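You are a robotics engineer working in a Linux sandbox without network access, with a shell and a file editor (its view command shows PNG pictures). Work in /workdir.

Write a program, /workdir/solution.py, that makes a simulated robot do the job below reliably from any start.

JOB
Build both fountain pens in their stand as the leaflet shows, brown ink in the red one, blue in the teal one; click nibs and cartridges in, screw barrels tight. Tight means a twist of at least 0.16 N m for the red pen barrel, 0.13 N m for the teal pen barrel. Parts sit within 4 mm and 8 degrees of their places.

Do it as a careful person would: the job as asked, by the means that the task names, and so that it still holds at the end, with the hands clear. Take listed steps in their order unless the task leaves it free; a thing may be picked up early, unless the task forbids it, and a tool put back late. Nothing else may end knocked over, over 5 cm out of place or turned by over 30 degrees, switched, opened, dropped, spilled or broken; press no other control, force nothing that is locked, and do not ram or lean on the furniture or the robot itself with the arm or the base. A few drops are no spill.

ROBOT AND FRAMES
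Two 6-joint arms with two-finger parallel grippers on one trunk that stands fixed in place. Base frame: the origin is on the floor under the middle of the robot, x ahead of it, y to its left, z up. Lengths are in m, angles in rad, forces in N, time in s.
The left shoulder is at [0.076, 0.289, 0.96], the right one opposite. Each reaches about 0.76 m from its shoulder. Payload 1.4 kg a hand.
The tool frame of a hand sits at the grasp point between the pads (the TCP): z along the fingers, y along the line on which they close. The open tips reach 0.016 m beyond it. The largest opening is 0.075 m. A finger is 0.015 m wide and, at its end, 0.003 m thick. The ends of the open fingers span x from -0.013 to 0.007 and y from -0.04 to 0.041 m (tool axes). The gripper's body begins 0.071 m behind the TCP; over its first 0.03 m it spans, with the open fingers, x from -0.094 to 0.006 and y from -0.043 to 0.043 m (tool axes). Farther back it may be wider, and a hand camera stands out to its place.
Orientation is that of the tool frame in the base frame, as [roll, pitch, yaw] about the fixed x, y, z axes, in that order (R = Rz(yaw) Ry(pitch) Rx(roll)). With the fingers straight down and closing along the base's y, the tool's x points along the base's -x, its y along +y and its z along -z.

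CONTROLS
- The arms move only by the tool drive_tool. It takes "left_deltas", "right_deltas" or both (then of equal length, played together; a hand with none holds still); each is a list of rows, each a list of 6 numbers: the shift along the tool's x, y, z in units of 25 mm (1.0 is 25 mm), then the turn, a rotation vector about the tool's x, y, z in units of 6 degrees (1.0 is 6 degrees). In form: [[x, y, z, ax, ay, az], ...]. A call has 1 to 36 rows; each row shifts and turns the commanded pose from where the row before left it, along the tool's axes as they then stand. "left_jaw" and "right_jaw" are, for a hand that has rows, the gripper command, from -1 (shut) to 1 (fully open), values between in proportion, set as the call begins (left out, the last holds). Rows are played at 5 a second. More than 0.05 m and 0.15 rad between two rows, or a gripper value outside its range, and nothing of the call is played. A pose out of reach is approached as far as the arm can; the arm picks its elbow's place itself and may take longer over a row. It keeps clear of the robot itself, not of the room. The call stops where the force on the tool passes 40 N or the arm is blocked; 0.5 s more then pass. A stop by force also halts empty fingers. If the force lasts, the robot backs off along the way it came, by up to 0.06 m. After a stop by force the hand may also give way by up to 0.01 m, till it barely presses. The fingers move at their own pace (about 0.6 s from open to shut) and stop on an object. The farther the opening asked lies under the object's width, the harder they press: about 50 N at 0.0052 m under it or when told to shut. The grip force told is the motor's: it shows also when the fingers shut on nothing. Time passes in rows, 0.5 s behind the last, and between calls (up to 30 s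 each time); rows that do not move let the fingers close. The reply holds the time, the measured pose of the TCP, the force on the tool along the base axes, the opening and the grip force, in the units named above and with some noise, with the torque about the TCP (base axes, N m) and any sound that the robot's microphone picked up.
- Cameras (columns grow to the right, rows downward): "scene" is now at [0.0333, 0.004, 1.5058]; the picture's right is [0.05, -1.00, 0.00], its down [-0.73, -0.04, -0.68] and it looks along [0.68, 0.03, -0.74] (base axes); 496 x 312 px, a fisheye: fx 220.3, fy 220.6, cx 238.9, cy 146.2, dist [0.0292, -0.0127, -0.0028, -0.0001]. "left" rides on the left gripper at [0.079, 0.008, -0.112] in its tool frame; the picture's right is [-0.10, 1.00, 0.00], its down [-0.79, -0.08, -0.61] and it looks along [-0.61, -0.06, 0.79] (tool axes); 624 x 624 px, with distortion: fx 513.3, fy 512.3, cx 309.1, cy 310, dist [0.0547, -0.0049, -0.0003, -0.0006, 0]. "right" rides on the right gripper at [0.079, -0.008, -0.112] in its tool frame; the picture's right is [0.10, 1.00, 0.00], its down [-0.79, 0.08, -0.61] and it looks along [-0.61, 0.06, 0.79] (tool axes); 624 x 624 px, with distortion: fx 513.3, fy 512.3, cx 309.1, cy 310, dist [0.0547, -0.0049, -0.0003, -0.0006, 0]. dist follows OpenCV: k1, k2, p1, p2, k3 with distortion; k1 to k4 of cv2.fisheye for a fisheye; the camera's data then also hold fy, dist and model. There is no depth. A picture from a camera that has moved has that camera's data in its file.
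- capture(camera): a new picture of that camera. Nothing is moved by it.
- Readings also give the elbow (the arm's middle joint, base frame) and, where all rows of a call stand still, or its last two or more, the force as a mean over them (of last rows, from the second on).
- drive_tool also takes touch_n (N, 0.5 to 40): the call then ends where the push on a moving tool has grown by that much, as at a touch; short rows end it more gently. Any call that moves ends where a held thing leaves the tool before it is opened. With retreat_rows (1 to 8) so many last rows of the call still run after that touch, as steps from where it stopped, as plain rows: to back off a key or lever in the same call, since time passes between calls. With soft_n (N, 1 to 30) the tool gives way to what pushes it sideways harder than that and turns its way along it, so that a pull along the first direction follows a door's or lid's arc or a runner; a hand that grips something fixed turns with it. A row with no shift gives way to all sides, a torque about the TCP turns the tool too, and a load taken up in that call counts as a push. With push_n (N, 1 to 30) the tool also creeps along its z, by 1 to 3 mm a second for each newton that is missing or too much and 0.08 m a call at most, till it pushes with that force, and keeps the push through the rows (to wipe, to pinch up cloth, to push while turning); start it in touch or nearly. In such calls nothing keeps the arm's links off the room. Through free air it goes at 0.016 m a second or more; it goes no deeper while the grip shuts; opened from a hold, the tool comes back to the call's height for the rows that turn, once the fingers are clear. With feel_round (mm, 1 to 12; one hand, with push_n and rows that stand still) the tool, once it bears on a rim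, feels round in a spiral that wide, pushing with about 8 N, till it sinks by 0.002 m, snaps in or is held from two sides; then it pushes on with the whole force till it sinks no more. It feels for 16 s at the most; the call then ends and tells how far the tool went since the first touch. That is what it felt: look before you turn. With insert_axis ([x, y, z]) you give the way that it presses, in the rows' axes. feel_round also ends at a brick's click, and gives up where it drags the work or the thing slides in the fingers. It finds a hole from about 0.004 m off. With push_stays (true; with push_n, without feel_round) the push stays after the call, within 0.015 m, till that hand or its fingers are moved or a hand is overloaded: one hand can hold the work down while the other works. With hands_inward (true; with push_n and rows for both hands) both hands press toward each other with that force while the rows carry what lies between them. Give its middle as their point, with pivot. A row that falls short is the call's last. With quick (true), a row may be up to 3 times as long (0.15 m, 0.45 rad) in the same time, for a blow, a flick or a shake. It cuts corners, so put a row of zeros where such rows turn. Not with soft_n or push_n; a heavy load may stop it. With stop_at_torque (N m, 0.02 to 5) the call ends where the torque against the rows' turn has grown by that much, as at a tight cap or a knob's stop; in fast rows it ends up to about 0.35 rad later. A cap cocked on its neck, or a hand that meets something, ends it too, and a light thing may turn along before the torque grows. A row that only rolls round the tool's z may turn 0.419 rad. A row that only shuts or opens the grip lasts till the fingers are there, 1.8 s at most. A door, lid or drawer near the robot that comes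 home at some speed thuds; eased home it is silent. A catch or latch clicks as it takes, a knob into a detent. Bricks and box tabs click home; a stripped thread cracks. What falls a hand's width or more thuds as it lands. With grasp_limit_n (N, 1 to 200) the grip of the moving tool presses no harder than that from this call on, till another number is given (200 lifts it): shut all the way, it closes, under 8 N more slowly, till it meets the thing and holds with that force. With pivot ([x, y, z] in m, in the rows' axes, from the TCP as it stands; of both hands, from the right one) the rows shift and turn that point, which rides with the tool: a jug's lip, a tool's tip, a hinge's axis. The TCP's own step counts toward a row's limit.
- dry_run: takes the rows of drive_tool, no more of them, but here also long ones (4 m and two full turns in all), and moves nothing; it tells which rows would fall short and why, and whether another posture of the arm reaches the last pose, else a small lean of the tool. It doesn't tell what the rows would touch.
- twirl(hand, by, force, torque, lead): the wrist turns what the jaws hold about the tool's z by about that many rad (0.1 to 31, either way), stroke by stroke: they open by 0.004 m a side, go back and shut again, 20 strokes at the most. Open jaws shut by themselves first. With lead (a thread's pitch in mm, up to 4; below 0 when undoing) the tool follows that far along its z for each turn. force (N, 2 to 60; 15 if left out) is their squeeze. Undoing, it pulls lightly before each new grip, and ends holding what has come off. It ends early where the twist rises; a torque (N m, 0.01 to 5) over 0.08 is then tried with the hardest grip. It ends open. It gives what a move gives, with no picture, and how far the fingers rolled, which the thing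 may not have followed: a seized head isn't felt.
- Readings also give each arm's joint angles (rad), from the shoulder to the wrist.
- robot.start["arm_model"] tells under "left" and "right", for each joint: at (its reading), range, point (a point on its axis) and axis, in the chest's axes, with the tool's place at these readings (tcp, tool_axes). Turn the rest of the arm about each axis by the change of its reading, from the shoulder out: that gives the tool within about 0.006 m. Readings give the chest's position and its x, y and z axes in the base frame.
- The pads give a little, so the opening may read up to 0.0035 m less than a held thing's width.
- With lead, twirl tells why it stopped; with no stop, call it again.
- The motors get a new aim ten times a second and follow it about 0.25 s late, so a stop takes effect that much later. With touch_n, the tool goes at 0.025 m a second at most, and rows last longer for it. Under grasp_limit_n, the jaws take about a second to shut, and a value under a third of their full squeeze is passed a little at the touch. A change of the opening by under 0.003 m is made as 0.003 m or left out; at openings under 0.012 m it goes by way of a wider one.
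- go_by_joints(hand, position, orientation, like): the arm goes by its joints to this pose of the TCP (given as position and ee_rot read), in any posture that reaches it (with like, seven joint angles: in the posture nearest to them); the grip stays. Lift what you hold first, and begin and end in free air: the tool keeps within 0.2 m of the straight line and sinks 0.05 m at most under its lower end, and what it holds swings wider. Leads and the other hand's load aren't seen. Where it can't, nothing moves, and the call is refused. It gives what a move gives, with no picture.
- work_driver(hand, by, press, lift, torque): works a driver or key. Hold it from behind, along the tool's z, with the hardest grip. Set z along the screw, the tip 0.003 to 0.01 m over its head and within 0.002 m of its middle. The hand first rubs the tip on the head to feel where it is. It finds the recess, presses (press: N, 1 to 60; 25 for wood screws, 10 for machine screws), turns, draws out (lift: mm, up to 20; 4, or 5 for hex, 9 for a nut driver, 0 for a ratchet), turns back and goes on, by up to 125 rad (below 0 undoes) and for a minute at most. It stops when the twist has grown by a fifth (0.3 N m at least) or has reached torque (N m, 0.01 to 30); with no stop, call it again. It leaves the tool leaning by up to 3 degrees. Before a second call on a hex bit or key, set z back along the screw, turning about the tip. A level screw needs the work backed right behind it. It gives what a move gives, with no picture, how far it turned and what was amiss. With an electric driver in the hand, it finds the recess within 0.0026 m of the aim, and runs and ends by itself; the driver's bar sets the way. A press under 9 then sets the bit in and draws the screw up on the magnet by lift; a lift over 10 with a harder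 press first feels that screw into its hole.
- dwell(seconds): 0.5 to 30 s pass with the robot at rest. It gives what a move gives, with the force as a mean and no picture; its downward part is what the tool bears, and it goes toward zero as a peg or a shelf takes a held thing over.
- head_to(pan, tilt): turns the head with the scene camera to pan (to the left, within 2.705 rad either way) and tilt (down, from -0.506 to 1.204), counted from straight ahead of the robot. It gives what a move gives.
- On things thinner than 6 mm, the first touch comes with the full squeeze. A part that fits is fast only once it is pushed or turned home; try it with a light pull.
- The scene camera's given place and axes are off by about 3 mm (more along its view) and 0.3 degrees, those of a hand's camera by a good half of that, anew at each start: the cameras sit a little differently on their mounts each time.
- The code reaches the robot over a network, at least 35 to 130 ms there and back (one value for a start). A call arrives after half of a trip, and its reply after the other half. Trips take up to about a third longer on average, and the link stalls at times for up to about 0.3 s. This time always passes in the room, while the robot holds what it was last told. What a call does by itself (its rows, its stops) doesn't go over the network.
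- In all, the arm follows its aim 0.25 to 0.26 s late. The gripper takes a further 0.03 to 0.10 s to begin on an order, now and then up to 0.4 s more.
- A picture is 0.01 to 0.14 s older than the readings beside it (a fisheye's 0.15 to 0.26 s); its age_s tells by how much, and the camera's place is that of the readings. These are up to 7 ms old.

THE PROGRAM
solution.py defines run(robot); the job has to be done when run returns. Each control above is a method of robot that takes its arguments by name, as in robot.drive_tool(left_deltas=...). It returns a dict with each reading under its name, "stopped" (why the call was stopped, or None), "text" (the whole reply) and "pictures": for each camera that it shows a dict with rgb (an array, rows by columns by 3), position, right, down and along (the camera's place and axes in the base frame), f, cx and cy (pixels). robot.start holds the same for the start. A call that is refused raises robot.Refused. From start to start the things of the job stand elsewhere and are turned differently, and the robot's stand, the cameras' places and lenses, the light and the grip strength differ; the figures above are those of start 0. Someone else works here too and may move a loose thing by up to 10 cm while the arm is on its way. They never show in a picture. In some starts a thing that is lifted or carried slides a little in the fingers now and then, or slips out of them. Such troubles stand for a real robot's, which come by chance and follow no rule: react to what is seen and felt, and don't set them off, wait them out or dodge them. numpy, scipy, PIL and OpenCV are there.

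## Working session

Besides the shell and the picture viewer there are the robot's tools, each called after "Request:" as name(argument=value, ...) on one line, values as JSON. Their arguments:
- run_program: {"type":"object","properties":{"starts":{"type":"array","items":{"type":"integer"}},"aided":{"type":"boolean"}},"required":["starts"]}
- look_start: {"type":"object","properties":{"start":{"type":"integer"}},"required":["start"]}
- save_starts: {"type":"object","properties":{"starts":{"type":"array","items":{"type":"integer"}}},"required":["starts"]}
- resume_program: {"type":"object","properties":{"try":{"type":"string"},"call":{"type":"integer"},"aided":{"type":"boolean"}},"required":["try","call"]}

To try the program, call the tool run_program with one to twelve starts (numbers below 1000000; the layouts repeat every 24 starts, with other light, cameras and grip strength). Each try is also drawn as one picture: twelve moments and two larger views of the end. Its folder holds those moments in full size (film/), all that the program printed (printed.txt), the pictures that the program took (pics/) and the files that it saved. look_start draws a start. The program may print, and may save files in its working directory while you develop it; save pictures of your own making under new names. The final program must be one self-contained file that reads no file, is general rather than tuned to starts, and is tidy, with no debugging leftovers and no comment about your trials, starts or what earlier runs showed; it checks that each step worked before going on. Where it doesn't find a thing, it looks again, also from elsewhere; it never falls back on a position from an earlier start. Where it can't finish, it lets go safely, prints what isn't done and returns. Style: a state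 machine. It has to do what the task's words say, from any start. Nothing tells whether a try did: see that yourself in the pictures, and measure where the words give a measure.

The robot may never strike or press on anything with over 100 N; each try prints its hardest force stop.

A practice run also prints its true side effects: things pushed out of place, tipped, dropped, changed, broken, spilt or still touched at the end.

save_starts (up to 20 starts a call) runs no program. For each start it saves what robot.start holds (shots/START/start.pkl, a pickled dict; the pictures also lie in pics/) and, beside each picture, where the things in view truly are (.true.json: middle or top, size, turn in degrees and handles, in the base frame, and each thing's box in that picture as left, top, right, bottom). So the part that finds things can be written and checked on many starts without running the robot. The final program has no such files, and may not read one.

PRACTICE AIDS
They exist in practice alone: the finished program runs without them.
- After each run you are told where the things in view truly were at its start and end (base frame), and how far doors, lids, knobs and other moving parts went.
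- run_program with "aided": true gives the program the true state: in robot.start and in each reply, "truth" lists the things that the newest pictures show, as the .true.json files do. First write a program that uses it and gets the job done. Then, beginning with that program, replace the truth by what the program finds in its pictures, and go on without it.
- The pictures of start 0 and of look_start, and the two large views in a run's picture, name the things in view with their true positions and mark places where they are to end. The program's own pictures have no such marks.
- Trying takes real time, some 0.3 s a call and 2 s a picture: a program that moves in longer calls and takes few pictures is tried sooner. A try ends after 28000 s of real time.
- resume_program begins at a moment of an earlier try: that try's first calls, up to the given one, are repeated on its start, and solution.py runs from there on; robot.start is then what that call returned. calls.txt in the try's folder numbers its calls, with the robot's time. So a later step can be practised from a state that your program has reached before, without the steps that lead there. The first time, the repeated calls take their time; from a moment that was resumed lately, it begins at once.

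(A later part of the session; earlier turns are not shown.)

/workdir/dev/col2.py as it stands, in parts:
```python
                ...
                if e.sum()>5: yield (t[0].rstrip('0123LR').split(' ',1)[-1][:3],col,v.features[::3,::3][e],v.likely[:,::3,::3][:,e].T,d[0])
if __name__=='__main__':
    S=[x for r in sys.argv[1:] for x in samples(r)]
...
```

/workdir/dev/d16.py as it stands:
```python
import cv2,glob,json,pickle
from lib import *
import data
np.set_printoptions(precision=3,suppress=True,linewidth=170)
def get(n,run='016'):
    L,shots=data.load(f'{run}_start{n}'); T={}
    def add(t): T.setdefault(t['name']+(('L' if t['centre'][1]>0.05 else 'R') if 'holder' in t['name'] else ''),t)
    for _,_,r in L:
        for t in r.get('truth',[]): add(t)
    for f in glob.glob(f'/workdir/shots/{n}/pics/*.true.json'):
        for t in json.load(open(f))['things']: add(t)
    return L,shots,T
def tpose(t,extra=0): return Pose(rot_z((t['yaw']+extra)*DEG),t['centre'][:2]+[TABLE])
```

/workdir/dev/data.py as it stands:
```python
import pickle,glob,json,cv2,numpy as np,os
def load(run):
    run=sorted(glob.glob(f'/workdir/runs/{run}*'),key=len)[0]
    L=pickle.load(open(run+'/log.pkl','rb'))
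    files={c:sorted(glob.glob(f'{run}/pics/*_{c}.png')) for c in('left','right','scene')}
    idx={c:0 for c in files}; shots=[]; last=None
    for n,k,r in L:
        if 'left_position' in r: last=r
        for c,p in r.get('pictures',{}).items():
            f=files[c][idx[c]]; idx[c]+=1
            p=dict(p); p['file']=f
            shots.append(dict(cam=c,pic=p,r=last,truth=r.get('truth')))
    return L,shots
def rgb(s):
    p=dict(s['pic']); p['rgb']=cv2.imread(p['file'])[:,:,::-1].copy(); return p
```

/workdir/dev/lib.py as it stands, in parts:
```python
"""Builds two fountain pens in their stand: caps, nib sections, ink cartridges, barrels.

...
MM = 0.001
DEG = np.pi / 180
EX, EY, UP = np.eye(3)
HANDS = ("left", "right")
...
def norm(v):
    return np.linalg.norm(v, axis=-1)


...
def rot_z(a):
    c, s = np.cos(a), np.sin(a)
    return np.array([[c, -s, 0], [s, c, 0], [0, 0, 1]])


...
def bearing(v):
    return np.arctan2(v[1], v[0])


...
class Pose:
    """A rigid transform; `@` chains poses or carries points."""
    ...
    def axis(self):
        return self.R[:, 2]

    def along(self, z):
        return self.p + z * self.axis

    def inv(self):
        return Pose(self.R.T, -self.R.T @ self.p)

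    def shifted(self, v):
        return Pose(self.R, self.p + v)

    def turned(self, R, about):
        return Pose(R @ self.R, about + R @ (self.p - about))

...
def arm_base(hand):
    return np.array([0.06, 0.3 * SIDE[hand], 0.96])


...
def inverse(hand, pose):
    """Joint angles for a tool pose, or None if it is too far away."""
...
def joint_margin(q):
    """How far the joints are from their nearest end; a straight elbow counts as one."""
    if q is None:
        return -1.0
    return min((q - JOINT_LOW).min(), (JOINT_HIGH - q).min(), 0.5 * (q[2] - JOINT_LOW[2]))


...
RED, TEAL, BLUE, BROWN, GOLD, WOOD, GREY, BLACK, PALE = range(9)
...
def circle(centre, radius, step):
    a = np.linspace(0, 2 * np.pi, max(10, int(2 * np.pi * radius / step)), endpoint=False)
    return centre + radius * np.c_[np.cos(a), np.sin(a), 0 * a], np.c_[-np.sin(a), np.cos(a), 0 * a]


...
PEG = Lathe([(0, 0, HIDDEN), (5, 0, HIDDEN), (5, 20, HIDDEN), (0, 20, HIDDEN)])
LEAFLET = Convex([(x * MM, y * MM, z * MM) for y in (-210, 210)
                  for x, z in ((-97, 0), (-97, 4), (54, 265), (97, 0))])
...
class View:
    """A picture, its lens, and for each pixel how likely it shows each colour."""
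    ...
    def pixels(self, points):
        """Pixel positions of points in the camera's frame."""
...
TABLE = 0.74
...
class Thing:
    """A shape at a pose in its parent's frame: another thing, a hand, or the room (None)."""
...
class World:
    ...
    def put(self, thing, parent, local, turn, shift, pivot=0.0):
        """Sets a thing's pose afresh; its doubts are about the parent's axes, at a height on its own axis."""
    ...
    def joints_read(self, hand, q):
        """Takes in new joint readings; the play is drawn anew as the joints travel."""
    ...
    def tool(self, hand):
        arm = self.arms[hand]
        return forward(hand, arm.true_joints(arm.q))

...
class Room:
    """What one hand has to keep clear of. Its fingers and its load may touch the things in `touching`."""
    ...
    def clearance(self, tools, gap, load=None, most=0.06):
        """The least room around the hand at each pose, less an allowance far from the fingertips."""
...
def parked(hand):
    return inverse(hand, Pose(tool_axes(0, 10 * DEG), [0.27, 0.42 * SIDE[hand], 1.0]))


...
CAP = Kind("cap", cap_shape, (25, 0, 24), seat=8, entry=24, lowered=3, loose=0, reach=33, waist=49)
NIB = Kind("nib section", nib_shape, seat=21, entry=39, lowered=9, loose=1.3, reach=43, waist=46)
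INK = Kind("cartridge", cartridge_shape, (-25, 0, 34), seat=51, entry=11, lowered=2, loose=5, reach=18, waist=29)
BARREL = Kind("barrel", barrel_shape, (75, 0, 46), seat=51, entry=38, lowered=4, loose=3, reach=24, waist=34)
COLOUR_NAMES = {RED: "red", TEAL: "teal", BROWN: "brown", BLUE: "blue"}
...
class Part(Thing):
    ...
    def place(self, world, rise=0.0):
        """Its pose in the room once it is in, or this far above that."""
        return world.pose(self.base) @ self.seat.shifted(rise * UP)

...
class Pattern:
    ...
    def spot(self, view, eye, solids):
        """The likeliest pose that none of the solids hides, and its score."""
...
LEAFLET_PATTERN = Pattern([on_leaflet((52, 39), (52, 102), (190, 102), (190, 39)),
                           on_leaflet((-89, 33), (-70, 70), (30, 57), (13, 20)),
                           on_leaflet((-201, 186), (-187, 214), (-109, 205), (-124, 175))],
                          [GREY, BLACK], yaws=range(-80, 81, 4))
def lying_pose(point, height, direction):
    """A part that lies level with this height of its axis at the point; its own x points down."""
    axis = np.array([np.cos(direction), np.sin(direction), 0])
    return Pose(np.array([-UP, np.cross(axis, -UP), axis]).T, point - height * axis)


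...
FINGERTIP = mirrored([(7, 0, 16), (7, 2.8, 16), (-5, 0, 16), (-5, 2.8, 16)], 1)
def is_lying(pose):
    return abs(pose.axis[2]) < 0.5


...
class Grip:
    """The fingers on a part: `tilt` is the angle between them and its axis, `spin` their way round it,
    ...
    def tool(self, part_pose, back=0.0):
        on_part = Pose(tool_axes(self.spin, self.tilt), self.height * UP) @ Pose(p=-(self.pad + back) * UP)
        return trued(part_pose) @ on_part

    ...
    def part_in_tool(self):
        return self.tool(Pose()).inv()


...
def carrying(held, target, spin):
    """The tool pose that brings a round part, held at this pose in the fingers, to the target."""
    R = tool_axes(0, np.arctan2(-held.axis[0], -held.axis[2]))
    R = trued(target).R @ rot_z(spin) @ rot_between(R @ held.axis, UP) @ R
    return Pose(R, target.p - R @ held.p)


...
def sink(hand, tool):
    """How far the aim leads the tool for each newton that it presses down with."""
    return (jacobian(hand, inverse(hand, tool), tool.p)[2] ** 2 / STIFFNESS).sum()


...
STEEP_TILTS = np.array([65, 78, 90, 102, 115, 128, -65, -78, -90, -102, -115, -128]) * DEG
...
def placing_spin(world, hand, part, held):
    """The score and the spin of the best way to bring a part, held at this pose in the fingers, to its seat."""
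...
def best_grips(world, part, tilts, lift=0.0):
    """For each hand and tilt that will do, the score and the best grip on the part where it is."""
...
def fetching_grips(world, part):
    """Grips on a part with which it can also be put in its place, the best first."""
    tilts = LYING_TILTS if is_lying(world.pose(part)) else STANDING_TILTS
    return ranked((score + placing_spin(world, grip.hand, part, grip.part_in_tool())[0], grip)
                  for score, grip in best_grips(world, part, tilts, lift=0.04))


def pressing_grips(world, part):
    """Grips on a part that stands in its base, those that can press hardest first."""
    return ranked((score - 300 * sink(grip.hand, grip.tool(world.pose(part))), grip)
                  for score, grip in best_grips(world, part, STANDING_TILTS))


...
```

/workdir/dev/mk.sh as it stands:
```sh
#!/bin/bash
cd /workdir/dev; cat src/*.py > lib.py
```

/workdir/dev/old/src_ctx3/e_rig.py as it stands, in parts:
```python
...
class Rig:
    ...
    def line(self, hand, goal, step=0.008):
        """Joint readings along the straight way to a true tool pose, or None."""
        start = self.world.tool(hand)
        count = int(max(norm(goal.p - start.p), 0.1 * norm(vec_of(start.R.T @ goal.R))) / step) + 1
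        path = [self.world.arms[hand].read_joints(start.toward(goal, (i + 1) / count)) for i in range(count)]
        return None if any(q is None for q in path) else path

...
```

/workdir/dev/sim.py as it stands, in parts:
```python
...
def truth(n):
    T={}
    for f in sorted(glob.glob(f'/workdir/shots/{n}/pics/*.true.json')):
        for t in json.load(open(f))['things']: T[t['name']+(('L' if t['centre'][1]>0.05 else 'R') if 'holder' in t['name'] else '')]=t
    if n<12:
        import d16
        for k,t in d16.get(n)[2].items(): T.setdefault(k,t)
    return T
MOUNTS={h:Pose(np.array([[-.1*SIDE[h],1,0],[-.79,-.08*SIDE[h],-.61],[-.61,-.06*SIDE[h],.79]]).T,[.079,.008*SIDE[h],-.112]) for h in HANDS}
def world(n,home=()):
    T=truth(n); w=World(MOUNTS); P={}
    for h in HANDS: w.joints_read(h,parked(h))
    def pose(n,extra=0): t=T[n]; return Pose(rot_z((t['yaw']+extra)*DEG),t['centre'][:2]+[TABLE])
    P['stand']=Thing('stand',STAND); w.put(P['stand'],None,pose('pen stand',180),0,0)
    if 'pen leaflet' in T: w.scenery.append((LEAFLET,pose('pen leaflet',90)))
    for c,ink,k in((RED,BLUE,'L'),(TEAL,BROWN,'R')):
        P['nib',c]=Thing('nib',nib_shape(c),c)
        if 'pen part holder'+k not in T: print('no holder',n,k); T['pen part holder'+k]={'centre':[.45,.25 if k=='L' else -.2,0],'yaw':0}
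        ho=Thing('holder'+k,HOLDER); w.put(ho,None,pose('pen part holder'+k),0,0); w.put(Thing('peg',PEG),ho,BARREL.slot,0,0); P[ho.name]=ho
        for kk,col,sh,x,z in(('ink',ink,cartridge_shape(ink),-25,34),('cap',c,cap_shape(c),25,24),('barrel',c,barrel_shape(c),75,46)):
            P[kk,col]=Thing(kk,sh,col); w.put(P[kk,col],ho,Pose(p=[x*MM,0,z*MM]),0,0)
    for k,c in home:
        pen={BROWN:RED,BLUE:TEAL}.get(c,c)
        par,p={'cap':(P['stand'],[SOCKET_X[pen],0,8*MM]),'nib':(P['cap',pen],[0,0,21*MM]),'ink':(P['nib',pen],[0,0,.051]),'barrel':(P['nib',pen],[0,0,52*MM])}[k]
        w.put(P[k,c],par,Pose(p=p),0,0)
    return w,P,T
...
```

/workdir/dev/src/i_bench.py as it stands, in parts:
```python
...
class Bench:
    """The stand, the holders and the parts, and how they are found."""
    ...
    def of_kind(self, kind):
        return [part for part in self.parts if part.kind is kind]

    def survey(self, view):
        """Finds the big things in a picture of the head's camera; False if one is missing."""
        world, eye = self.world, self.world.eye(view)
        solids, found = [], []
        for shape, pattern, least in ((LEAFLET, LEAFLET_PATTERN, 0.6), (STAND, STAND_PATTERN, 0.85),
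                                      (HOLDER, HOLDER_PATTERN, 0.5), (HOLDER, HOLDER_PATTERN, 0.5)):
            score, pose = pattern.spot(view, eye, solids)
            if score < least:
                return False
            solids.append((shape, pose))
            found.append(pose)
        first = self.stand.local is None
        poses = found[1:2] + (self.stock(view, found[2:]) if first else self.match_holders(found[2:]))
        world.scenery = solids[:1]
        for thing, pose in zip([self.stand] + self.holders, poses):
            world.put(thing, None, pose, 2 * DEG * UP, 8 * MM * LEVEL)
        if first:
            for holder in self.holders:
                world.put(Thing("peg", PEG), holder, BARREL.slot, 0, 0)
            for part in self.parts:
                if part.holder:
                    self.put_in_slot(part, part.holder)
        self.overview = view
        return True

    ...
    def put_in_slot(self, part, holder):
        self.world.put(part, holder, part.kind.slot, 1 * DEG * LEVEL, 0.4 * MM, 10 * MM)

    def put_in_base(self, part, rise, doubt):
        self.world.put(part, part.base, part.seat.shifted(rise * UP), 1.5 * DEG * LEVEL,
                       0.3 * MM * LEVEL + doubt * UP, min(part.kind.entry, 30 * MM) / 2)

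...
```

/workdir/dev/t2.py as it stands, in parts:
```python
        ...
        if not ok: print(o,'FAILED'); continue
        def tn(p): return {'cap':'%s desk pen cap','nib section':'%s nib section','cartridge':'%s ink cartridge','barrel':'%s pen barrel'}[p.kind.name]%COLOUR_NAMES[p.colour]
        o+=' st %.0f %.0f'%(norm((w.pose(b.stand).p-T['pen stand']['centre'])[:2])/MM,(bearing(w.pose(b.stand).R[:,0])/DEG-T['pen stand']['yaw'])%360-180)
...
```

```bash
cd /workdir/dev; sed -i 's/(LEAFLET, LEAFLET_PATTERN, 0.6), (STAND, STAND_PATTERN, 0.85),/(LEAFLET, LEAFLET_PATTERN, 0.55), (STAND, STAND_PATTERN, 1.0),/; s/(HOLDER, HOLDER_PATTERN, 0.5), (HOLDER, HOLDER_PATTERN, 0.5))/(HOLDER, HOLDER_PATTERN, 0.58), (HOLDER, HOLDER_PATTERN, 0.58))/' src/i_bench.py; ./mk.sh
cat > bs.py <<'E'
from sim import *
def tn(p): return {'cap':'%s desk pen cap','nib section':'%s nib section','cartridge':'%s ink cartridge','barrel':'%s pen barrel'}[p.kind.name]%COLOUR_NAMES[p.colour]
def bench(n,flip=0):
    T=truth(n); w=World(MOUNTS)
    for h in HANDS: w.joints_read(h,parked(h))
    b=Bench(w)
    def pose(n,extra=0): t=T[n]; return Pose(rot_z((t['yaw']+extra)*DEG),t['centre'][:2]+[TABLE])
    w.put(b.stand,None,pose('pen stand',180),0,0)
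    if 'pen leaflet' in T: w.scenery.append((LEAFLET,pose('pen leaflet',90)))
    for ho,k,cs in zip(b.holders,'LR',((RED,BLUE),(TEAL,BROWN))):
        if 'pen part holder'+k not in T: T['pen part holder'+k]={'centre':[.45,.25 if k=='L' else -.2,0],'yaw':0}; print('no holder',k)
        w.put(ho,None,pose('pen part holder'+k),0,0); w.put(Thing('peg',PEG),ho,BARREL.slot,0,0)
        for p in b.parts:
            if p.kind is not NIB and p.colour in cs: p.holder=ho; b.put_in_slot(p,ho)
    for p in b.of_kind(NIB):
        t=T.get(tn(p))
        if t: w.put(p,None,lying_pose(np.r_[t['centre'][:2],TABLE+.0078],.031,(t['yaw']+(180 if p.colour==TEAL else 90+180*flip))*DEG),0,0)
    return w,b,T
def gs(g): return '%s%d/%d'%(g.hand[0],round(g.tilt/DEG),round(g.spin/DEG)%360)
E
cat > t.py <<'E'
from bs import *
import time,sys
for n in range(24):
    w,b,T=bench(n); kinds=(CAP,NIB,INK,BARREL); o='%2d'%n; t=time.time()
    for p in sorted(b.parts,key=lambda p:(kinds.index(p.kind),-p.cap.place(w).p[0])):
        if p.local is None: o+=' %s:unknown'%p.name[0]; b.put_in_base(p,0,0); continue
        if p.kind is NIB:
            o+=' ['
            for flip in(0,1) if p.colour==RED else (0,):
                if flip: w.put(p,None,lying_pose(p.local.along(.031),.031,bearing(-p.local.axis)),0,0)
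                g=fetching_grips(w,p)
                o+=p.name[0]+':'+(gs(g[0]) if g else 'steep%d'%len(best_grips(w,p,STEEP_TILTS,.04)))+' '
            b.put_in_base(p,0,0); g=pressing_grips(w,p); o+='P%s %.1f]'%(gs(g[0]),sink(g[0].hand,g[0].tool(w.pose(p)))/MM) if g else 'PNONE]'
        else:
            g=fetching_grips(w,p); o+=' '+(gs(g[0])+'(%d)'%len(g) if g else 'NONE'); 
            if g and p.kind is INK:
                sc,sp=placing_spin(w,g[0].hand,p,g[0].part_in_tool()); o+='%.1f'%(sink(g[0].hand,carrying(g[0].part_in_tool(),p.place(w),sp))/MM)
            b.put_in_base(p,0,0)
    print(o,'%.0fs'%(time.time()-t)); sys.stdout.flush()
E
export OMP_NUM_THREADS=1; timeout 560 python3 t.py
```

```text
 0 l30/0(9) r30/0(8) [r:steep10 r:l-55/180 Pl30/320 5.6] [t:r-55/180 Pr30/30 5.9] l40/280(6)5.6 r40/40(6)6.0 l30/0(8) r40/0(6) 5s
 1 l30/0(8) r30/0(10) [r:steep1 r:steep2 Pl30/310 5.6] [t:l70/8 Pl10/330 3.3] r30/0(9)5.7 l20/0(12)3.5 l30/0(6) r30/0(8) 5s
 2 l30/0(10) r30/0(12) [r:steep12 r:l65/0 Pr10/0 3.2] [t:l-70/172 Pr10/0 2.6] r20/0(12)3.3 l20/0(13)3.5 l30/0(8) r20/0(11) 6s
 3 l30/330(14) l30/0(15) [t:l-70/180 Pl10/0 2.9] [r:steep4 r:r-65/180 Pl10/0 1.9] l20/0(15)3.0 l20/260(17)2.0 r20/0(14) l20/0(13) 8s
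 4 l30/0(8) l30/340(14) [r:steep4 r:steep6 Pl20/330 4.5] [t:l-75/180 Pl10/0 3.2] l30/0(14)4.8 l20/0(12)3.3 l30/0(8) r20/0(13) 7s
 5 l30/0(7) r30/0(12) [r:steep2 r:steep2 Pr20/30 4.4] [t:steep0 Pr10/0 3.1] r20/0(11)4.4 l20/0(10)4.5 l40/0(4) r20/0(8) 6s
 6 l30/0(11) r30/0(13) [r:r-55/180 r:steep9 Pl20/0 3.9] [t:steep5 Pl20/0 3.0] r20/0(11)4.5 l20/0(13)2.9 l20/0(10) r20/0(12) 7s
 7 l30/310(11) l30/0(13) [t:l-65/180 Pl10/330 3.5] [r:l-55/180 r:steep9 Pl10/0 2.4] l20/0(13)3.7 l20/300(16)2.5 r40/0(9) l20/0(12) 7s
 8 l30/0(13) r30/0(13) [r:steep5 r:steep4 Pl20/0 4.1] [t:l-70/180 Pl10/0 2.7] r20/0(12)4.3 l20/0(13)2.8 l20/0(10) r20/0(10) 7s
 9 l30/0(13) l30/0(11) [t:steep4 Pl10/320 3.3] [r:r-55/180 r:steep8 Pl10/0 2.8] l20/0(12)3.5 l20/0(18)2.9 l30/300(11) l20/0(10) 7s
10 r30/0(11) l30/0(10) [t:steep9 Pr20/30 4.7] [r:steep0 r:steep0 Pl20/320 4.4] l30/0(7)6.0 l30/310(8)4.6 r30/0(9) l30/0(8) 5s
no holder L
11 l30/280(7) l30/0(7) [t:steep4 Pl30/340 6.2] [r:l65/8 r:steep9 Pr30/10 5.6] l40/0(5)6.7 r30/0(12)5.5 l40/320(5) l40/0(7) 5s
12 l30/0(13) l30/0(17) [r:steep0 r:steep0 Pl10/0 3.2] [t:l-70/188 Pl10/0 2.2] l20/0(17)3.3 l20/0(15)2.3 l20/0(12) r20/0(14) 8s
13 r30/0(10) l30/0(11) [t:steep3 Pr20/0 4.1] [r:steep0 r:steep0 Pr10/0 3.0] r50/20(6)4.9 r20/0(12)3.2 r20/0(8) l30/0(9) 5s
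14 l30/0(13) r30/0(13) [r:steep12 r:l-65/180 Pl10/0 2.4] [t:l-55/180 Pl10/0 1.6] l30/260(14)2.6 l20/0(14)1.7 l20/0(13) r20/0(13) 7s
15 l30/0(8) r30/0(10) [r:r-60/180 r:l-55/180 Pl30/330 6.0] [t:l65/0 Pr20/20 4.7] l40/280(9)6.3 r40/40(6)5.3 l40/0(6) r30/0(7) 5s
16 l30/0(16) l30/0(11) [t:l-65/180 Pl10/0 2.9] [r:steep0 r:steep0 Pl20/0 3.0] l20/0(12)3.1 l20/0(18)2.9 r30/0(13) l20/0(11) 7s
17 l40/310(5) l30/0(9) [t:l65/0 Pl20/0 4.2] [r:r-75/188 r:l-55/180 Pl20/330 4.5] l20/0(9)4.3 l30/290(8)4.8 l40/340(5) l30/0(8) 5s
18 r30/0(12) l30/0(12) t:unknown [r:steep8 r:l-75/180 Pr10/0 2.4] r40/30(9)3.4 r20/0(13)2.5 r20/0(11) l20/0(11) 6s
19 r30/0(11) l30/0(10) [t:steep4 Pl10/0 3.0] [r:steep2 r:steep0 Pl10/320 3.4] l20/0(10)3.1 r20/0(16)3.7 r30/0(9) l20/0(9) 6s
20 l30/0(10) r30/0(12) [r:r-65/180 r:r65/0 Pr10/0 3.0] [t:steep8 Pl10/310 3.3] r20/0(13)3.2 l20/0(13)3.5 l30/0(9) r20/0(10) 7s
21 l30/0(12) r30/0(13) [r:r-70/188 r:steep5 Pl10/0 3.1] t:unknown l30/290(12)3.4 l20/0(13)4.0 l20/0(11) r20/0(12) 7s
22 r30/0(7) l30/0(12) [t:l65/0 Pl10/340 3.4] [r:r-55/180 r:l-70/180 Pl10/330 3.4] l20/0(13)3.6 r20/0(11)4.3 r40/0(5) l20/0(11) 7s
23 l30/0(13) l30/320(14) [r:steep2 r:r65/352 Pr10/0 3.0] [t:l70/352 Pr20/0 2.5] r20/0(17)3.1 l20/0(13)2.6 l20/0(12) r20/0(14) 8s
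```

```bash
cd /workdir/dev; cat > top.py <<'E'
from bs import *
import sys
def draw(w,b,title,S=420):
    im=np.full((int(.75*S),int(1.0*S),3),255,np.uint8)
    px=lambda P:np.c_[(.5-np.atleast_2d(P)[:,1])*S,(.9-np.atleast_2d(P)[:,0])*S].round().astype(np.int32)
    for sh,P in [(t.shape,w.pose(t)) for t in w.things]+w.scenery:
        if isinstance(sh,Convex): cv2.polylines(im,[cv2.convexHull(px(P@sh.corners))],True,(80,80,80),1)
    for p in b.parts:
        if p.local is None: continue
        P=w.pose(p); c=(0,0,255) if p.colour in(RED,BROWN) else (180,160,0)
        if is_lying(P):
            cv2.line(im,tuple(px(P.p)[0]),tuple(px(P.along(.04))[0]),(0,0,0),2); cv2.line(im,tuple(px(P.along(.04))[0]),tuple(px(P.along(.062))[0]),c,5)
        else: cv2.circle(im,tuple(px(P.p)[0]),3,c,-1)
    for h in HANDS: cv2.circle(im,tuple(px(arm_base(h))[0]),int(.5*S),(200,200,255),1)
    cv2.putText(im,title,(3,18),0,.6,(0,0,0),1); cv2.rectangle(im,(0,0),im.shape[1::-1],(0,0,0),1); return im
if __name__=='__main__':
    ims=[]
    for n in map(int,sys.argv[1:]):
        w,b,T=bench(n); ims.append(draw(w,b,str(n)))
    while len(ims)%4: ims.append(ims[0]*0)
    cv2.imwrite('m.png',np.vstack([np.hstack(ims[i:i+4]) for i in range(0,len(ims),4)]))
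E
python3 top.py 1 5 10 12 13 16 19 4
```

```text
(no output)
```

View /workdir/dev/m.png

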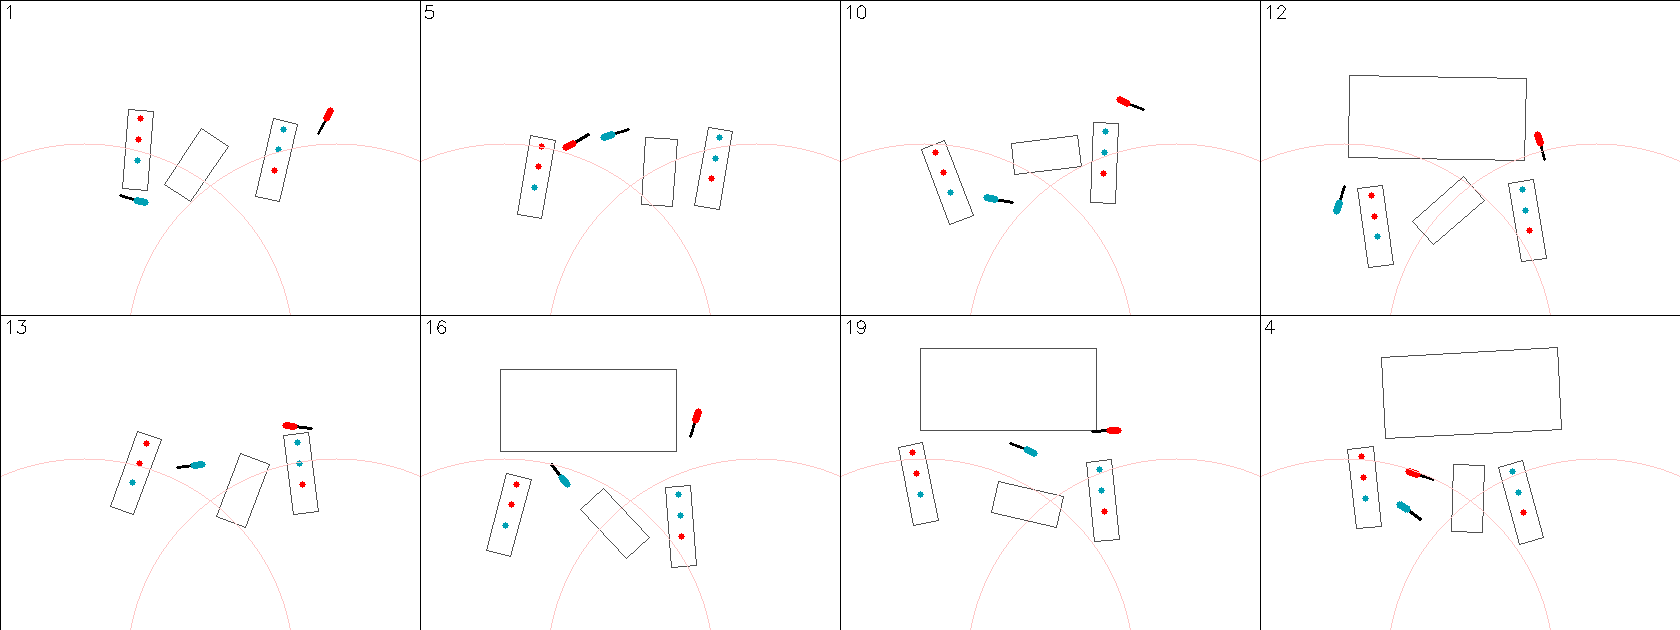

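```bash
cd /workdir/dev; cat > t4.py <<'E'
from sim import *
out={}
for n in range(24):
    st=pickle.load(open(f'/workdir/shots/{n}/start.pkl','rb')); v=View('scene',st['pictures']['scene']); T=truth(n)
    sc,P=LEAFLET_PATTERN.spot(v,v.given,[]); t=T.get('pen leaflet')
    print(n,'%.2f'%sc,P.p[:2],round(bearing(P.R[:,0])/DEG),t and (t['centre'][:2],t['yaw']+90),end=' | ' if n%2==0 else '\n')
    out[n]={'centre':list(P.p),'yaw':bearing(P.R[:,0])/DEG-90}
pickle.dump(out,open('leaf.pkl','wb'))
E
python3 t4.py; python3 - <<'E'
s=open('sim.py').read()
s=s.replace("    return T\nMOUNTS","    import os\n    if os.path.exists('leaf.pkl'): T.setdefault('pen leaflet',pickle.load(open('leaf.pkl','rb'))[n])\n    return T\nMOUNTS")
open('sim.py','w').write(s)
E
python3 top.py 1 5 10 11 12 13 16 19 4 6 8 9
```

```text
0 0.50 [0.725 0.048] -2 ([0.724, 0.05], 0.0) | 1 0.88 [0.768 0.01 ] 3 None
2 0.90 [ 0.669 -0.003] 0 None | 3 0.41 [0.599 0.025] 3 ([0.604, 0.02], 1.0)
4 0.59 [ 0.721 -0.007] 2 ([0.715, -0.003], 3.0) | 5 0.88 [0.732 0.025] 0 None
6 0.45 [0.659 0.029] -5 ([0.662, 0.023], -5.0) | 7 0.79 [0.671 0.077] 0 ([0.674, 0.078], 0.0)
8 0.86 [0.661 0.005] 2 None | 9 0.84 [0.679 0.055] 2 None
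10 0.89 [0.722 0.041] 0 None | 11 0.77 [ 0.699 -0.11 ] -47 None
12 0.45 [0.612 0.077] 2 ([0.62, 0.079], -1.0) | 13 0.89 [ 0.768 -0.019] -1 None
14 0.55 [0.625 0.06 ] 0 ([0.626, 0.06], -1.0) | 15 0.89 [0.726 0.006] -1 None
16 0.49 [0.671 0.095] 0 ([0.674, 0.1], 0.0) | 17 0.81 [0.718 0.047] 1 None
18 0.89 [0.662 0.044] -3 None | 19 0.51 [0.724 0.093] -1 ([0.724, 0.1], 0.0)
20 0.80 [ 0.689 -0.041] -1 None | 21 0.89 [ 0.636 -0.043] -6 ([0.647, -0.041], -6.0)
22 0.76 [0.726 0.07 ] -1 ([0.728, 0.074], -1.0) | 23 0.34 [ 0.62  -0.001] -1 ([0.624, 0.0], 0.0)
no holder L
```

View /workdir/dev/m.png

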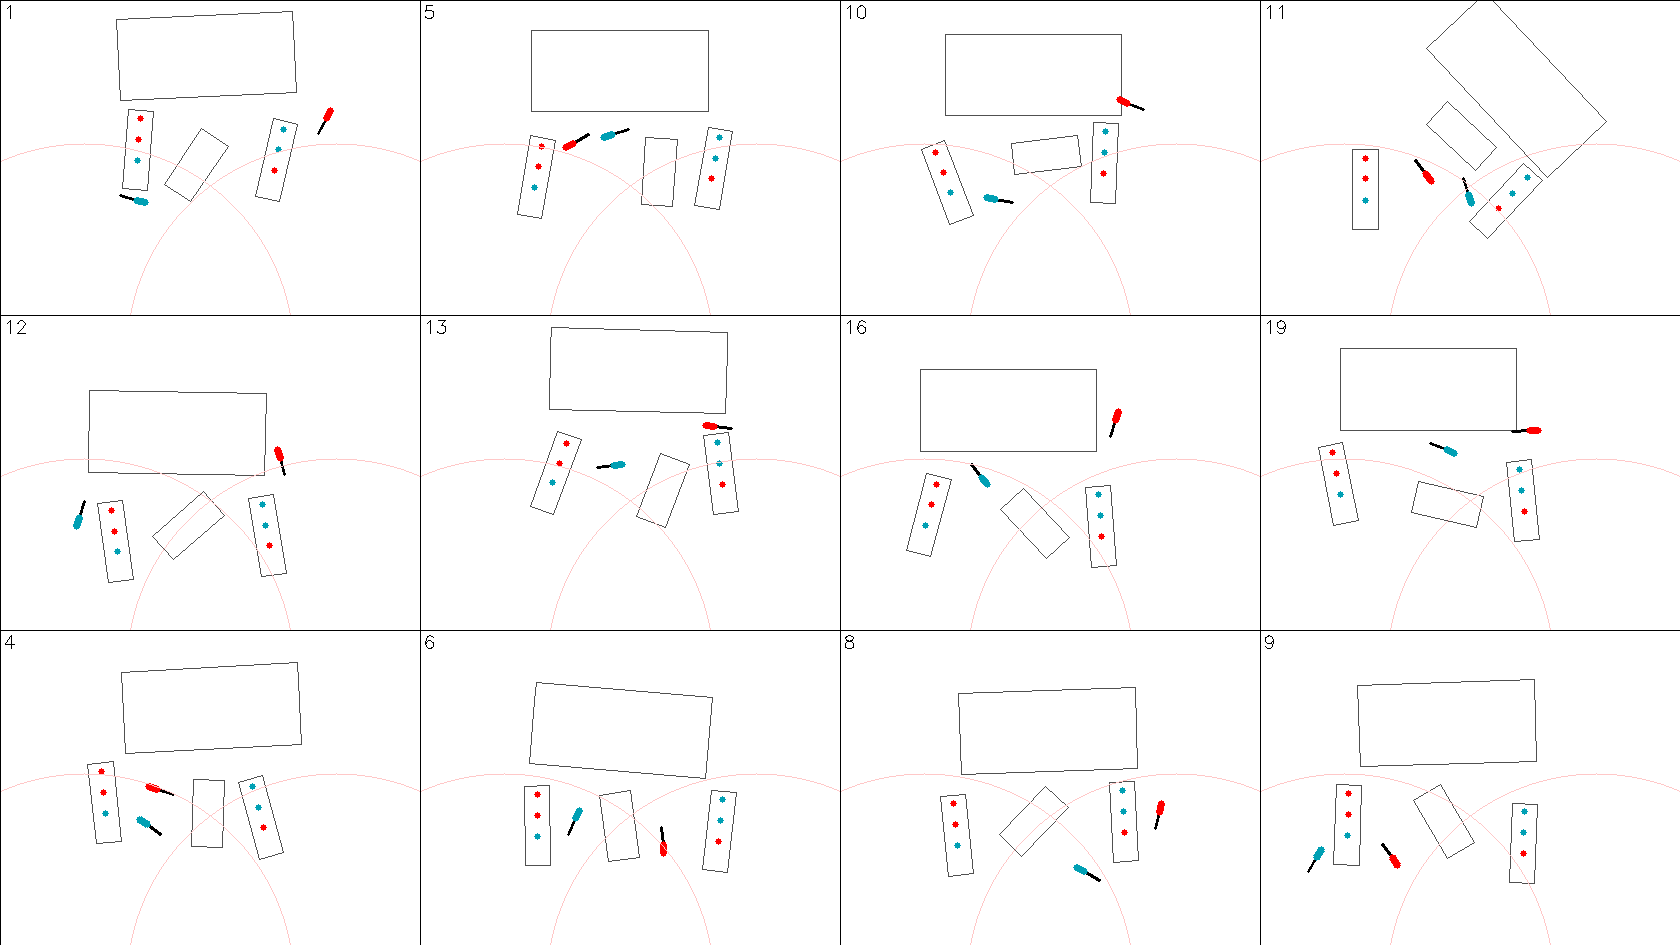

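```bash
cd /workdir/dev; cat > t4.py <<'E'
from bs import *
import d16
ims=[]
for n in (10,13,19,12,16,5):
    st=pickle.load(open(f'/workdir/shots/{n}/start.pkl','rb')); p=st['pictures']['scene']
    if n<12:
        L,shots,T=d16.get(n); s=[s for s in shots if s['cam']=='right' and '000_' not in s['pic']['file']][-1]; p=dict(s['pic']); p['rgb']=cv2.imread(p['file'])[:,:,::-1]
    v=View('scene' if n>=12 else 'right',p); w,b,T=bench(n)
    nib=b.of_kind(NIB)[n==5]; c=v.pixels(v.given.inv()@w.pose(nib).along(.03)); r=40 if n>=12 else 130
    M=np.array([[200/r,0,200-c[0]*200/r],[0,200/r,200-c[1]*200/r]]); im=cv2.warpAffine(p['rgb'][:,:,::-1].copy(),M,(400,400),flags=cv2.INTER_CUBIC)
    if n<12: im=im[::-1,::-1].copy()
    cv2.putText(im,str(n),(3,18),0,.6,(0,255,255),2); ims.append(im); print(n,T[tn(nib)]['centre'],T[tn(nib)]['yaw'])
cv2.imwrite('m.png',np.vstack([np.hstack(ims[:3]),np.hstack(ims[3:])]))
E
python3 t4.py
```

```text
10 [0.652, -0.192, 0.748] -24.0
13 [0.635, -0.209, 0.748] -7.0
19 [0.625, -0.132, 0.748] -178.0
12 [0.552, -0.168, 0.748] -75.0
16 [0.641, -0.152, 0.748] -109.0
5 [0.584, 0.034, 0.748] -73.0
```

View /workdir/dev/m.png

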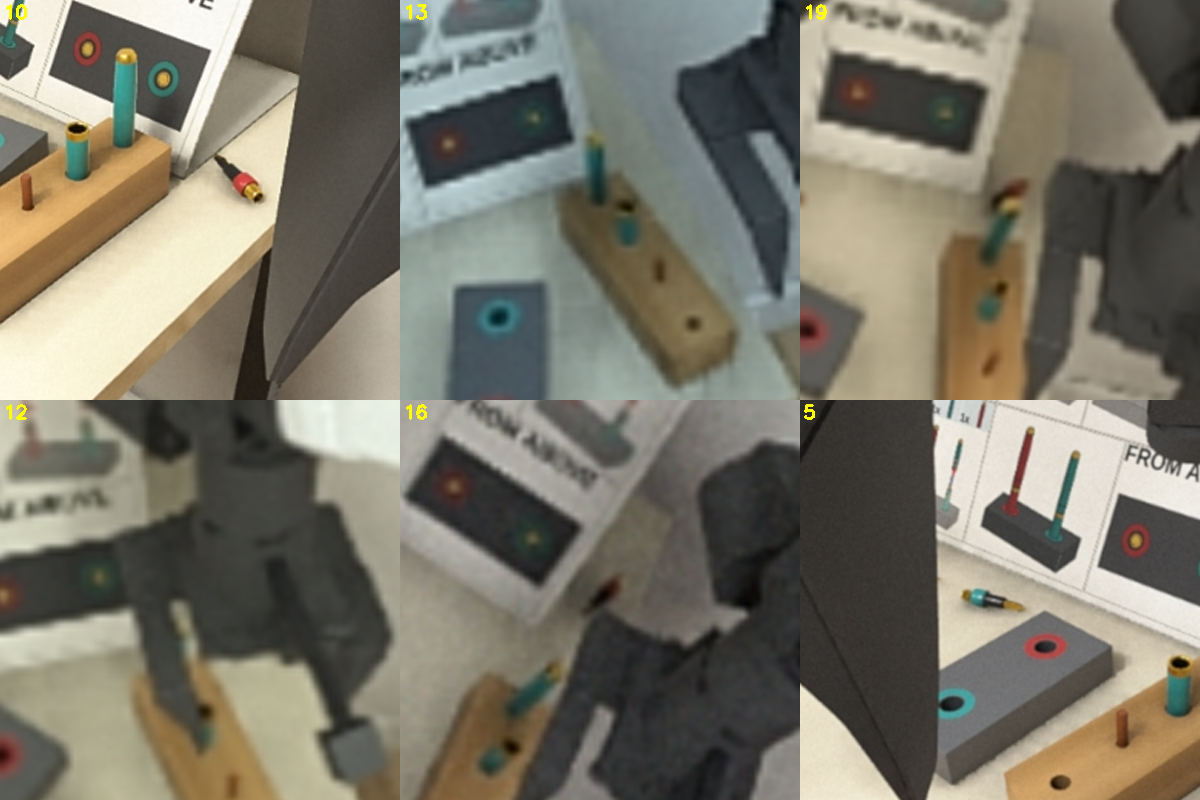

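```bash
cd /workdir/dev; cat > t5.py <<'E'
from bs import *
import sys,time
def lg(hand,tilt,lean,height,radius):
    grip=Grip(hand,tilt,lean+(np.pi if tilt<0 else 0),height); tool=grip.tool(lying_pose(np.zeros(3),0,0))
    tips=FINGERTIP+[0,radius,0]; lowest=(tool@np.vstack([tips,tips*[1,-1,1]]))[:,2].min()
    grip.pad=max(2*MM,(lowest+7.8*MM-.7*MM)/tool.axis[2]); return grip
for n,c,flip in ((10,0,1),(13,0,0),(13,0,1),(19,0,0),(19,0,1),(12,0,0),(12,0,1),(16,0,0),(16,0,1),(5,1,0),(5,0,0),(1,0,0)):
    w,b,T=bench(n,flip)
    for p in b.of_kind(CAP): b.put_in_base(p,0,0)
    p=b.of_kind(NIB)[c]; P=w.pose(p); res=[]
    for hand in HANDS:
        if norm((P.p-arm_base(hand))[:2])>.72: continue
        room=Room(w,hand,[p],True,True); cand=[]
        for skew,lean,tilt,height in itertools.product(range(-60,61,15),range(-36,37,12),[s*t for s in(1,-1) for t in range(40,141,10)],(46,)):
            g=lg(hand,tilt*DEG,lean*DEG,height*MM,7.8*MM); Q=P.turned(rot_z(skew*DEG),P.along(height*MM)); tools=[g.tool(Q),g.tool(Q,.025),g.tool(Q).shifted(.03*UP)]
            jm=min(joint_margin(inverse(hand,t)) for t in tools)
            if jm>.07 and g.pad<14*MM: cand.append((skew,lean,tilt,height,g.pad,jm,tools))
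        if cand:
            cl=room.clearance([t for c_ in cand for t in c_[-1]],28*MM,[],.03).reshape(len(cand),-1).min(1)
            res+=[(hand[0],)+c_[:6]+(k,) for c_,k in zip(cand,cl)]
    print(n,c,flip,P.along(.046)[:2],round(bearing(P.axis)/DEG),len(res))
    for sk in(0,15,30,45,60):
        r=[x for x in res if abs(x[1])==sk]; o='   skew %2d:'%sk
        for le in (12,24,36):
            rr=[x for x in r if abs(x[2])<=le]
            if rr: x=max(rr,key=lambda x:min(x[7]/.01,x[6]/.15)); o+='  %s sk%3d le%3d t%4d jm%2d cl%3d'%(x[0],x[1],x[2],x[3],x[6]/DEG,x[7]/MM)
        print(o)
E
export OMP_NUM_THREADS=1; python3 t5.py
```

```text
10 0 1 [ 0.646 -0.206] -114 47
   skew  0:  r sk  0 le  0 t -50 jm 8 cl 12  r sk  0 le  0 t -50 jm 8 cl 12  r sk  0 le  0 t -50 jm 8 cl 12
   skew 15:  r sk 15 le 12 t  70 jm14 cl 16  r sk 15 le 12 t  70 jm14 cl 16  r sk 15 le 12 t  70 jm14 cl 16
   skew 30:  r sk-30 le  0 t -50 jm26 cl 14  r sk-30 le  0 t -50 jm26 cl 14  r sk-30 le  0 t -50 jm26 cl 14
   skew 45:  r sk-45 le  0 t -50 jm29 cl 10  r sk 45 le 24 t  80 jm11 cl 15  r sk 45 le 24 t  80 jm11 cl 15
   skew 60:  r sk-60 le  0 t -50 jm30 cl  7  r sk 60 le 24 t  90 jm 8 cl  9  r sk 60 le 24 t  90 jm 8 cl  9
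13 0 0 [ 0.637 -0.194] 83 57
   skew  0:  r sk  0 le-12 t-120 jm16 cl-11  r sk  0 le-12 t-120 jm16 cl-11  r sk  0 le-12 t-120 jm16 cl-11
   skew 15:  r sk-15 le  0 t-130 jm 4 cl-16  r sk-15 le-24 t  90 jm 6 cl-12  r sk-15 le-24 t  90 jm 6 cl-12
   skew 30:  r sk 30 le-12 t  70 jm11 cl-10  r sk 30 le-12 t  70 jm11 cl-10  r sk 30 le-12 t  70 jm11 cl-10
   skew 45:  r sk 45 le-12 t  70 jm 8 cl-12  r sk 45 le-12 t  70 jm 8 cl-12  r sk 45 le-12 t  70 jm 8 cl-12
   skew 60:  r sk 60 le  0 t -60 jm 7 cl-20  r sk 60 le  0 t -60 jm 7 cl-20  r sk 60 le  0 t -60 jm 7 cl-20
13 0 1 [ 0.633 -0.224] -97 74
   skew  0:  r sk  0 le 12 t  60 jm16 cl -9  r sk  0 le 12 t  60 jm16 cl -9  r sk  0 le 12 t  60 jm16 cl -9
   skew 15:  r sk-15 le  0 t  70 jm 6 cl -7  r sk-15 le  0 t  70 jm 6 cl -7  r sk-15 le  0 t  70 jm 6 cl -7
   skew 30:  r sk-30 le  0 t -40 jm30 cl-12  r sk 30 le 24 t  80 jm15 cl -7  r sk 30 le 24 t  80 jm15 cl -7
   skew 45:  r sk-45 le  0 t -40 jm36 cl-18  r sk 45 le 24 t  90 jm13 cl -5  r sk 45 le 24 t  90 jm13 cl -5
   skew 60:  r sk 60 le 12 t 110 jm17 cl-18  r sk 60 le 12 t 110 jm17 cl-18  r sk 60 le 12 t 110 jm17 cl-18
19 0 0 [ 0.626 -0.147] -88 60
   skew  0:  r sk  0 le 12 t  70 jm12 cl 16  r sk  0 le 12 t  70 jm12 cl 16  r sk  0 le 12 t  70 jm12 cl 16
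   skew 15:  r sk-15 le 12 t -70 jm13 cl 12  r sk-15 le 12 t -70 jm13 cl 12  r sk-15 le 12 t -70 jm13 cl 12
   skew 30:  r sk-30 le  0 t -50 jm20 cl 17  r sk-30 le  0 t -50 jm20 cl 17  r sk-30 le  0 t -50 jm20 cl 17
   skew 45:  r sk-45 le  0 t -50 jm27 cl 12  r sk-45 le  0 t -50 jm27 cl 12  r sk-45 le  0 t -50 jm27 cl 12
   skew 60:  r sk-60 le  0 t -60 jm19 cl 13  r sk-60 le  0 t -60 jm19 cl 13  r sk-60 le  0 t -60 jm19 cl 13
19 0 1 [ 0.624 -0.117] 92 53
   skew  0:  r sk  0 le-12 t-120 jm11 cl -1  r sk  0 le-24 t-100 jm18 cl -1  r sk  0 le-24 t-100 jm18 cl -1
   skew 15:  r sk-15 le-12 t-120 jm 6 cl  1  r sk-15 le-12 t-120 jm 6 cl  1  r sk-15 le-12 t-120 jm 6 cl  1
   skew 30:  r sk-30 le  0 t 130 jm19 cl  6  r sk-30 le  0 t 130 jm19 cl  6  r sk-30 le  0 t 130 jm19 cl  6
   skew 45:  r sk-45 le  0 t 130 jm26 cl  6  r sk-45 le  0 t 130 jm26 cl  6  r sk-45 le  0 t 130 jm26 cl  6
   skew 60:  r sk-60 le  0 t 120 jm17 cl -4  r sk-60 le  0 t 120 jm17 cl -4  r sk-60 le  0 t 120 jm17 cl -4
12 0 0 [ 0.566 -0.164] 15 111
   skew  0:  r sk  0 le  0 t 140 jm49 cl  0  r sk  0 le  0 t 140 jm49 cl  0  r sk  0 le  0 t 140 jm49 cl  0
   skew 15:  r sk-15 le 12 t 110 jm28 cl  4  r sk-15 le 12 t 110 jm28 cl  4  r sk-15 le 12 t 110 jm28 cl  4
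   skew 30:  r sk 30 le  0 t 130 jm39 cl  3  r sk-30 le 24 t  90 jm12 cl 15  r sk-30 le 24 t  90 jm12 cl 15
   skew 45:  r sk 45 le  0 t 130 jm35 cl  7  r sk 45 le  0 t 130 jm35 cl  7  r sk 45 le  0 t 130 jm35 cl  7
   skew 60:  r sk 60 le-12 t-110 jm 7 cl 16  r sk-60 le 24 t  80 jm22 cl 12  r sk-60 le 24 t  80 jm22 cl 12
12 0 1 [ 0.538 -0.172] -165 136
   skew  0:  r sk  0 le  0 t -50 jm47 cl  6  r sk  0 le  0 t -50 jm47 cl  6  r sk  0 le  0 t -50 jm47 cl  6
   skew 15:  r sk-15 le-12 t -70 jm34 cl 13  r sk-15 le-24 t -90 jm12 cl 17  r sk-15 le-24 t -90 jm12 cl 17
   skew 30:  r sk 30 le  0 t -50 jm44 cl 17  r sk 30 le  0 t -50 jm44 cl 17  r sk 30 le  0 t -50 jm44 cl 17
   skew 45:  r sk 45 le  0 t -50 jm40 cl 17  r sk 45 le  0 t -50 jm40 cl 17  r sk 45 le  0 t -50 jm40 cl 17
   skew 60:  r sk 60 le  0 t -50 jm35 cl 15  r sk-60 le-24 t-100 jm29 cl 15  r sk-60 le-24 t-100 jm29 cl 15
16 0 0 [ 0.655 -0.157] -19 27
   skew  0:  r sk  0 le  0 t 130 jm19 cl-16  r sk  0 le  0 t 130 jm19 cl-16  r sk  0 le  0 t 130 jm19 cl-16
   skew 15:  r sk 15 le  0 t 120 jm 7 cl -5  r sk 15 le  0 t 120 jm 7 cl -5  r sk 15 le  0 t 120 jm 7 cl -5
   skew 30:  r sk 30 le  0 t 140 jm34 cl -1  r sk 30 le  0 t 140 jm34 cl -1  r sk 30 le  0 t 140 jm34 cl -1
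   skew 45:  r sk 45 le  0 t 140 jm33 cl  0  r sk-45 le 24 t  90 jm10 cl 17  r sk-45 le 24 t  90 jm10 cl 17
   skew 60:  r sk 60 le  0 t 140 jm30 cl  0  r sk-60 le 24 t  90 jm17 cl 17  r sk-60 le 24 t  90 jm17 cl 17
16 0 1 [ 0.627 -0.147] 161 47
   skew  0:  r sk  0 le-12 t -70 jm12 cl -7  r sk  0 le-12 t -70 jm12 cl -7  r sk  0 le-12 t -70 jm12 cl -7
   skew 15:  r sk 15 le-12 t -70 jm 7 cl  2  r sk 15 le-12 t -70 jm 7 cl  2  r sk 15 le-12 t -70 jm 7 cl  2
   skew 30:  r sk 30 le  0 t -40 jm38 cl  0  r sk-30 le-24 t -90 jm13 cl  9  r sk-30 le-24 t -90 jm13 cl  9
   skew 45:  r sk 45 le  0 t -40 jm38 cl  0  r sk-45 le-24 t -90 jm21 cl 17  r sk-45 le-24 t -90 jm21 cl 17
   skew 60:  r sk 60 le  0 t -50 jm28 cl  1  r sk-60 le-24 t -90 jm25 cl 17  r sk-60 le-24 t -90 jm25 cl 17
5 1 0 [0.58  0.048] 107 86
   skew  0:  l sk  0 le-12 t -70 jm17 cl  6  l sk  0 le-12 t -70 jm17 cl  6  l sk  0 le-12 t -70 jm17 cl  6
   skew 15:  l sk 15 le-12 t -70 jm16 cl 17  l sk 15 le-12 t -70 jm16 cl 17  l sk 15 le-12 t -70 jm16 cl 17
   skew 30:  l sk-30 le-12 t  90 jm13 cl 17  l sk-30 le-24 t  90 jm18 cl 17  l sk-30 le-24 t  90 jm18 cl 17
   skew 45:  l sk 45 le  0 t -50 jm33 cl 17  l sk 45 le  0 t -50 jm33 cl 17  l sk 45 le  0 t -50 jm33 cl 17
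   skew 60:  l sk-60 le-12 t 110 jm15 cl 17  l sk-60 le-12 t 110 jm15 cl 17  l sk-60 le-12 t 110 jm15 cl 17
5 0 0 [0.557 0.14 ] 121 144
   skew  0:  l sk  0 le-12 t -80 jm23 cl 12  l sk  0 le-24 t -90 jm21 cl 17  l sk  0 le-24 t -90 jm21 cl 17
   skew 15:  l sk 15 le-12 t -80 jm19 cl 13  l sk-15 le-24 t -90 jm28 cl 17  l sk-15 le-24 t -90 jm28 cl 17
   skew 30:  l sk-30 le-12 t-100 jm16 cl 13  l sk-30 le-24 t-100 jm28 cl 16  l sk-30 le-24 t-100 jm28 cl 16
   skew 45:  l sk-45 le-12 t-110 jm20 cl 16  l sk-45 le-12 t-110 jm20 cl 16  l sk-45 le-12 t-110 jm20 cl 16
   skew 60:  l sk 60 le-12 t -70 jm20 cl 17  l sk 60 le-12 t -70 jm20 cl 17  l sk 60 le-12 t -70 jm20 cl 17
1 0 0 [ 0.623 -0.278] -28 77
   skew  0:  r sk  0 le 12 t 110 jm20 cl 17  r sk  0 le 12 t 110 jm20 cl 17  r sk  0 le 12 t 110 jm20 cl 17
   skew 15:  r sk-15 le 12 t 110 jm21 cl 17  r sk-15 le 12 t 110 jm21 cl 17  r sk-15 le 12 t 110 jm21 cl 17
   skew 30:  r sk 30 le  0 t 120 jm27 cl 17  r sk 30 le  0 t 120 jm27 cl 17  r sk 30 le  0 t 120 jm27 cl 17
   skew 45:  r sk 45 le-12 t 110 jm17 cl 17  r sk 45 le-12 t 110 jm17 cl 17  r sk 45 le-12 t 110 jm17 cl 17
   skew 60:  r sk-60 le 12 t -70 jm16 cl 17  r sk-60 le 12 t -70 jm16 cl 17  r sk-60 le 12 t -70 jm16 cl 17
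```

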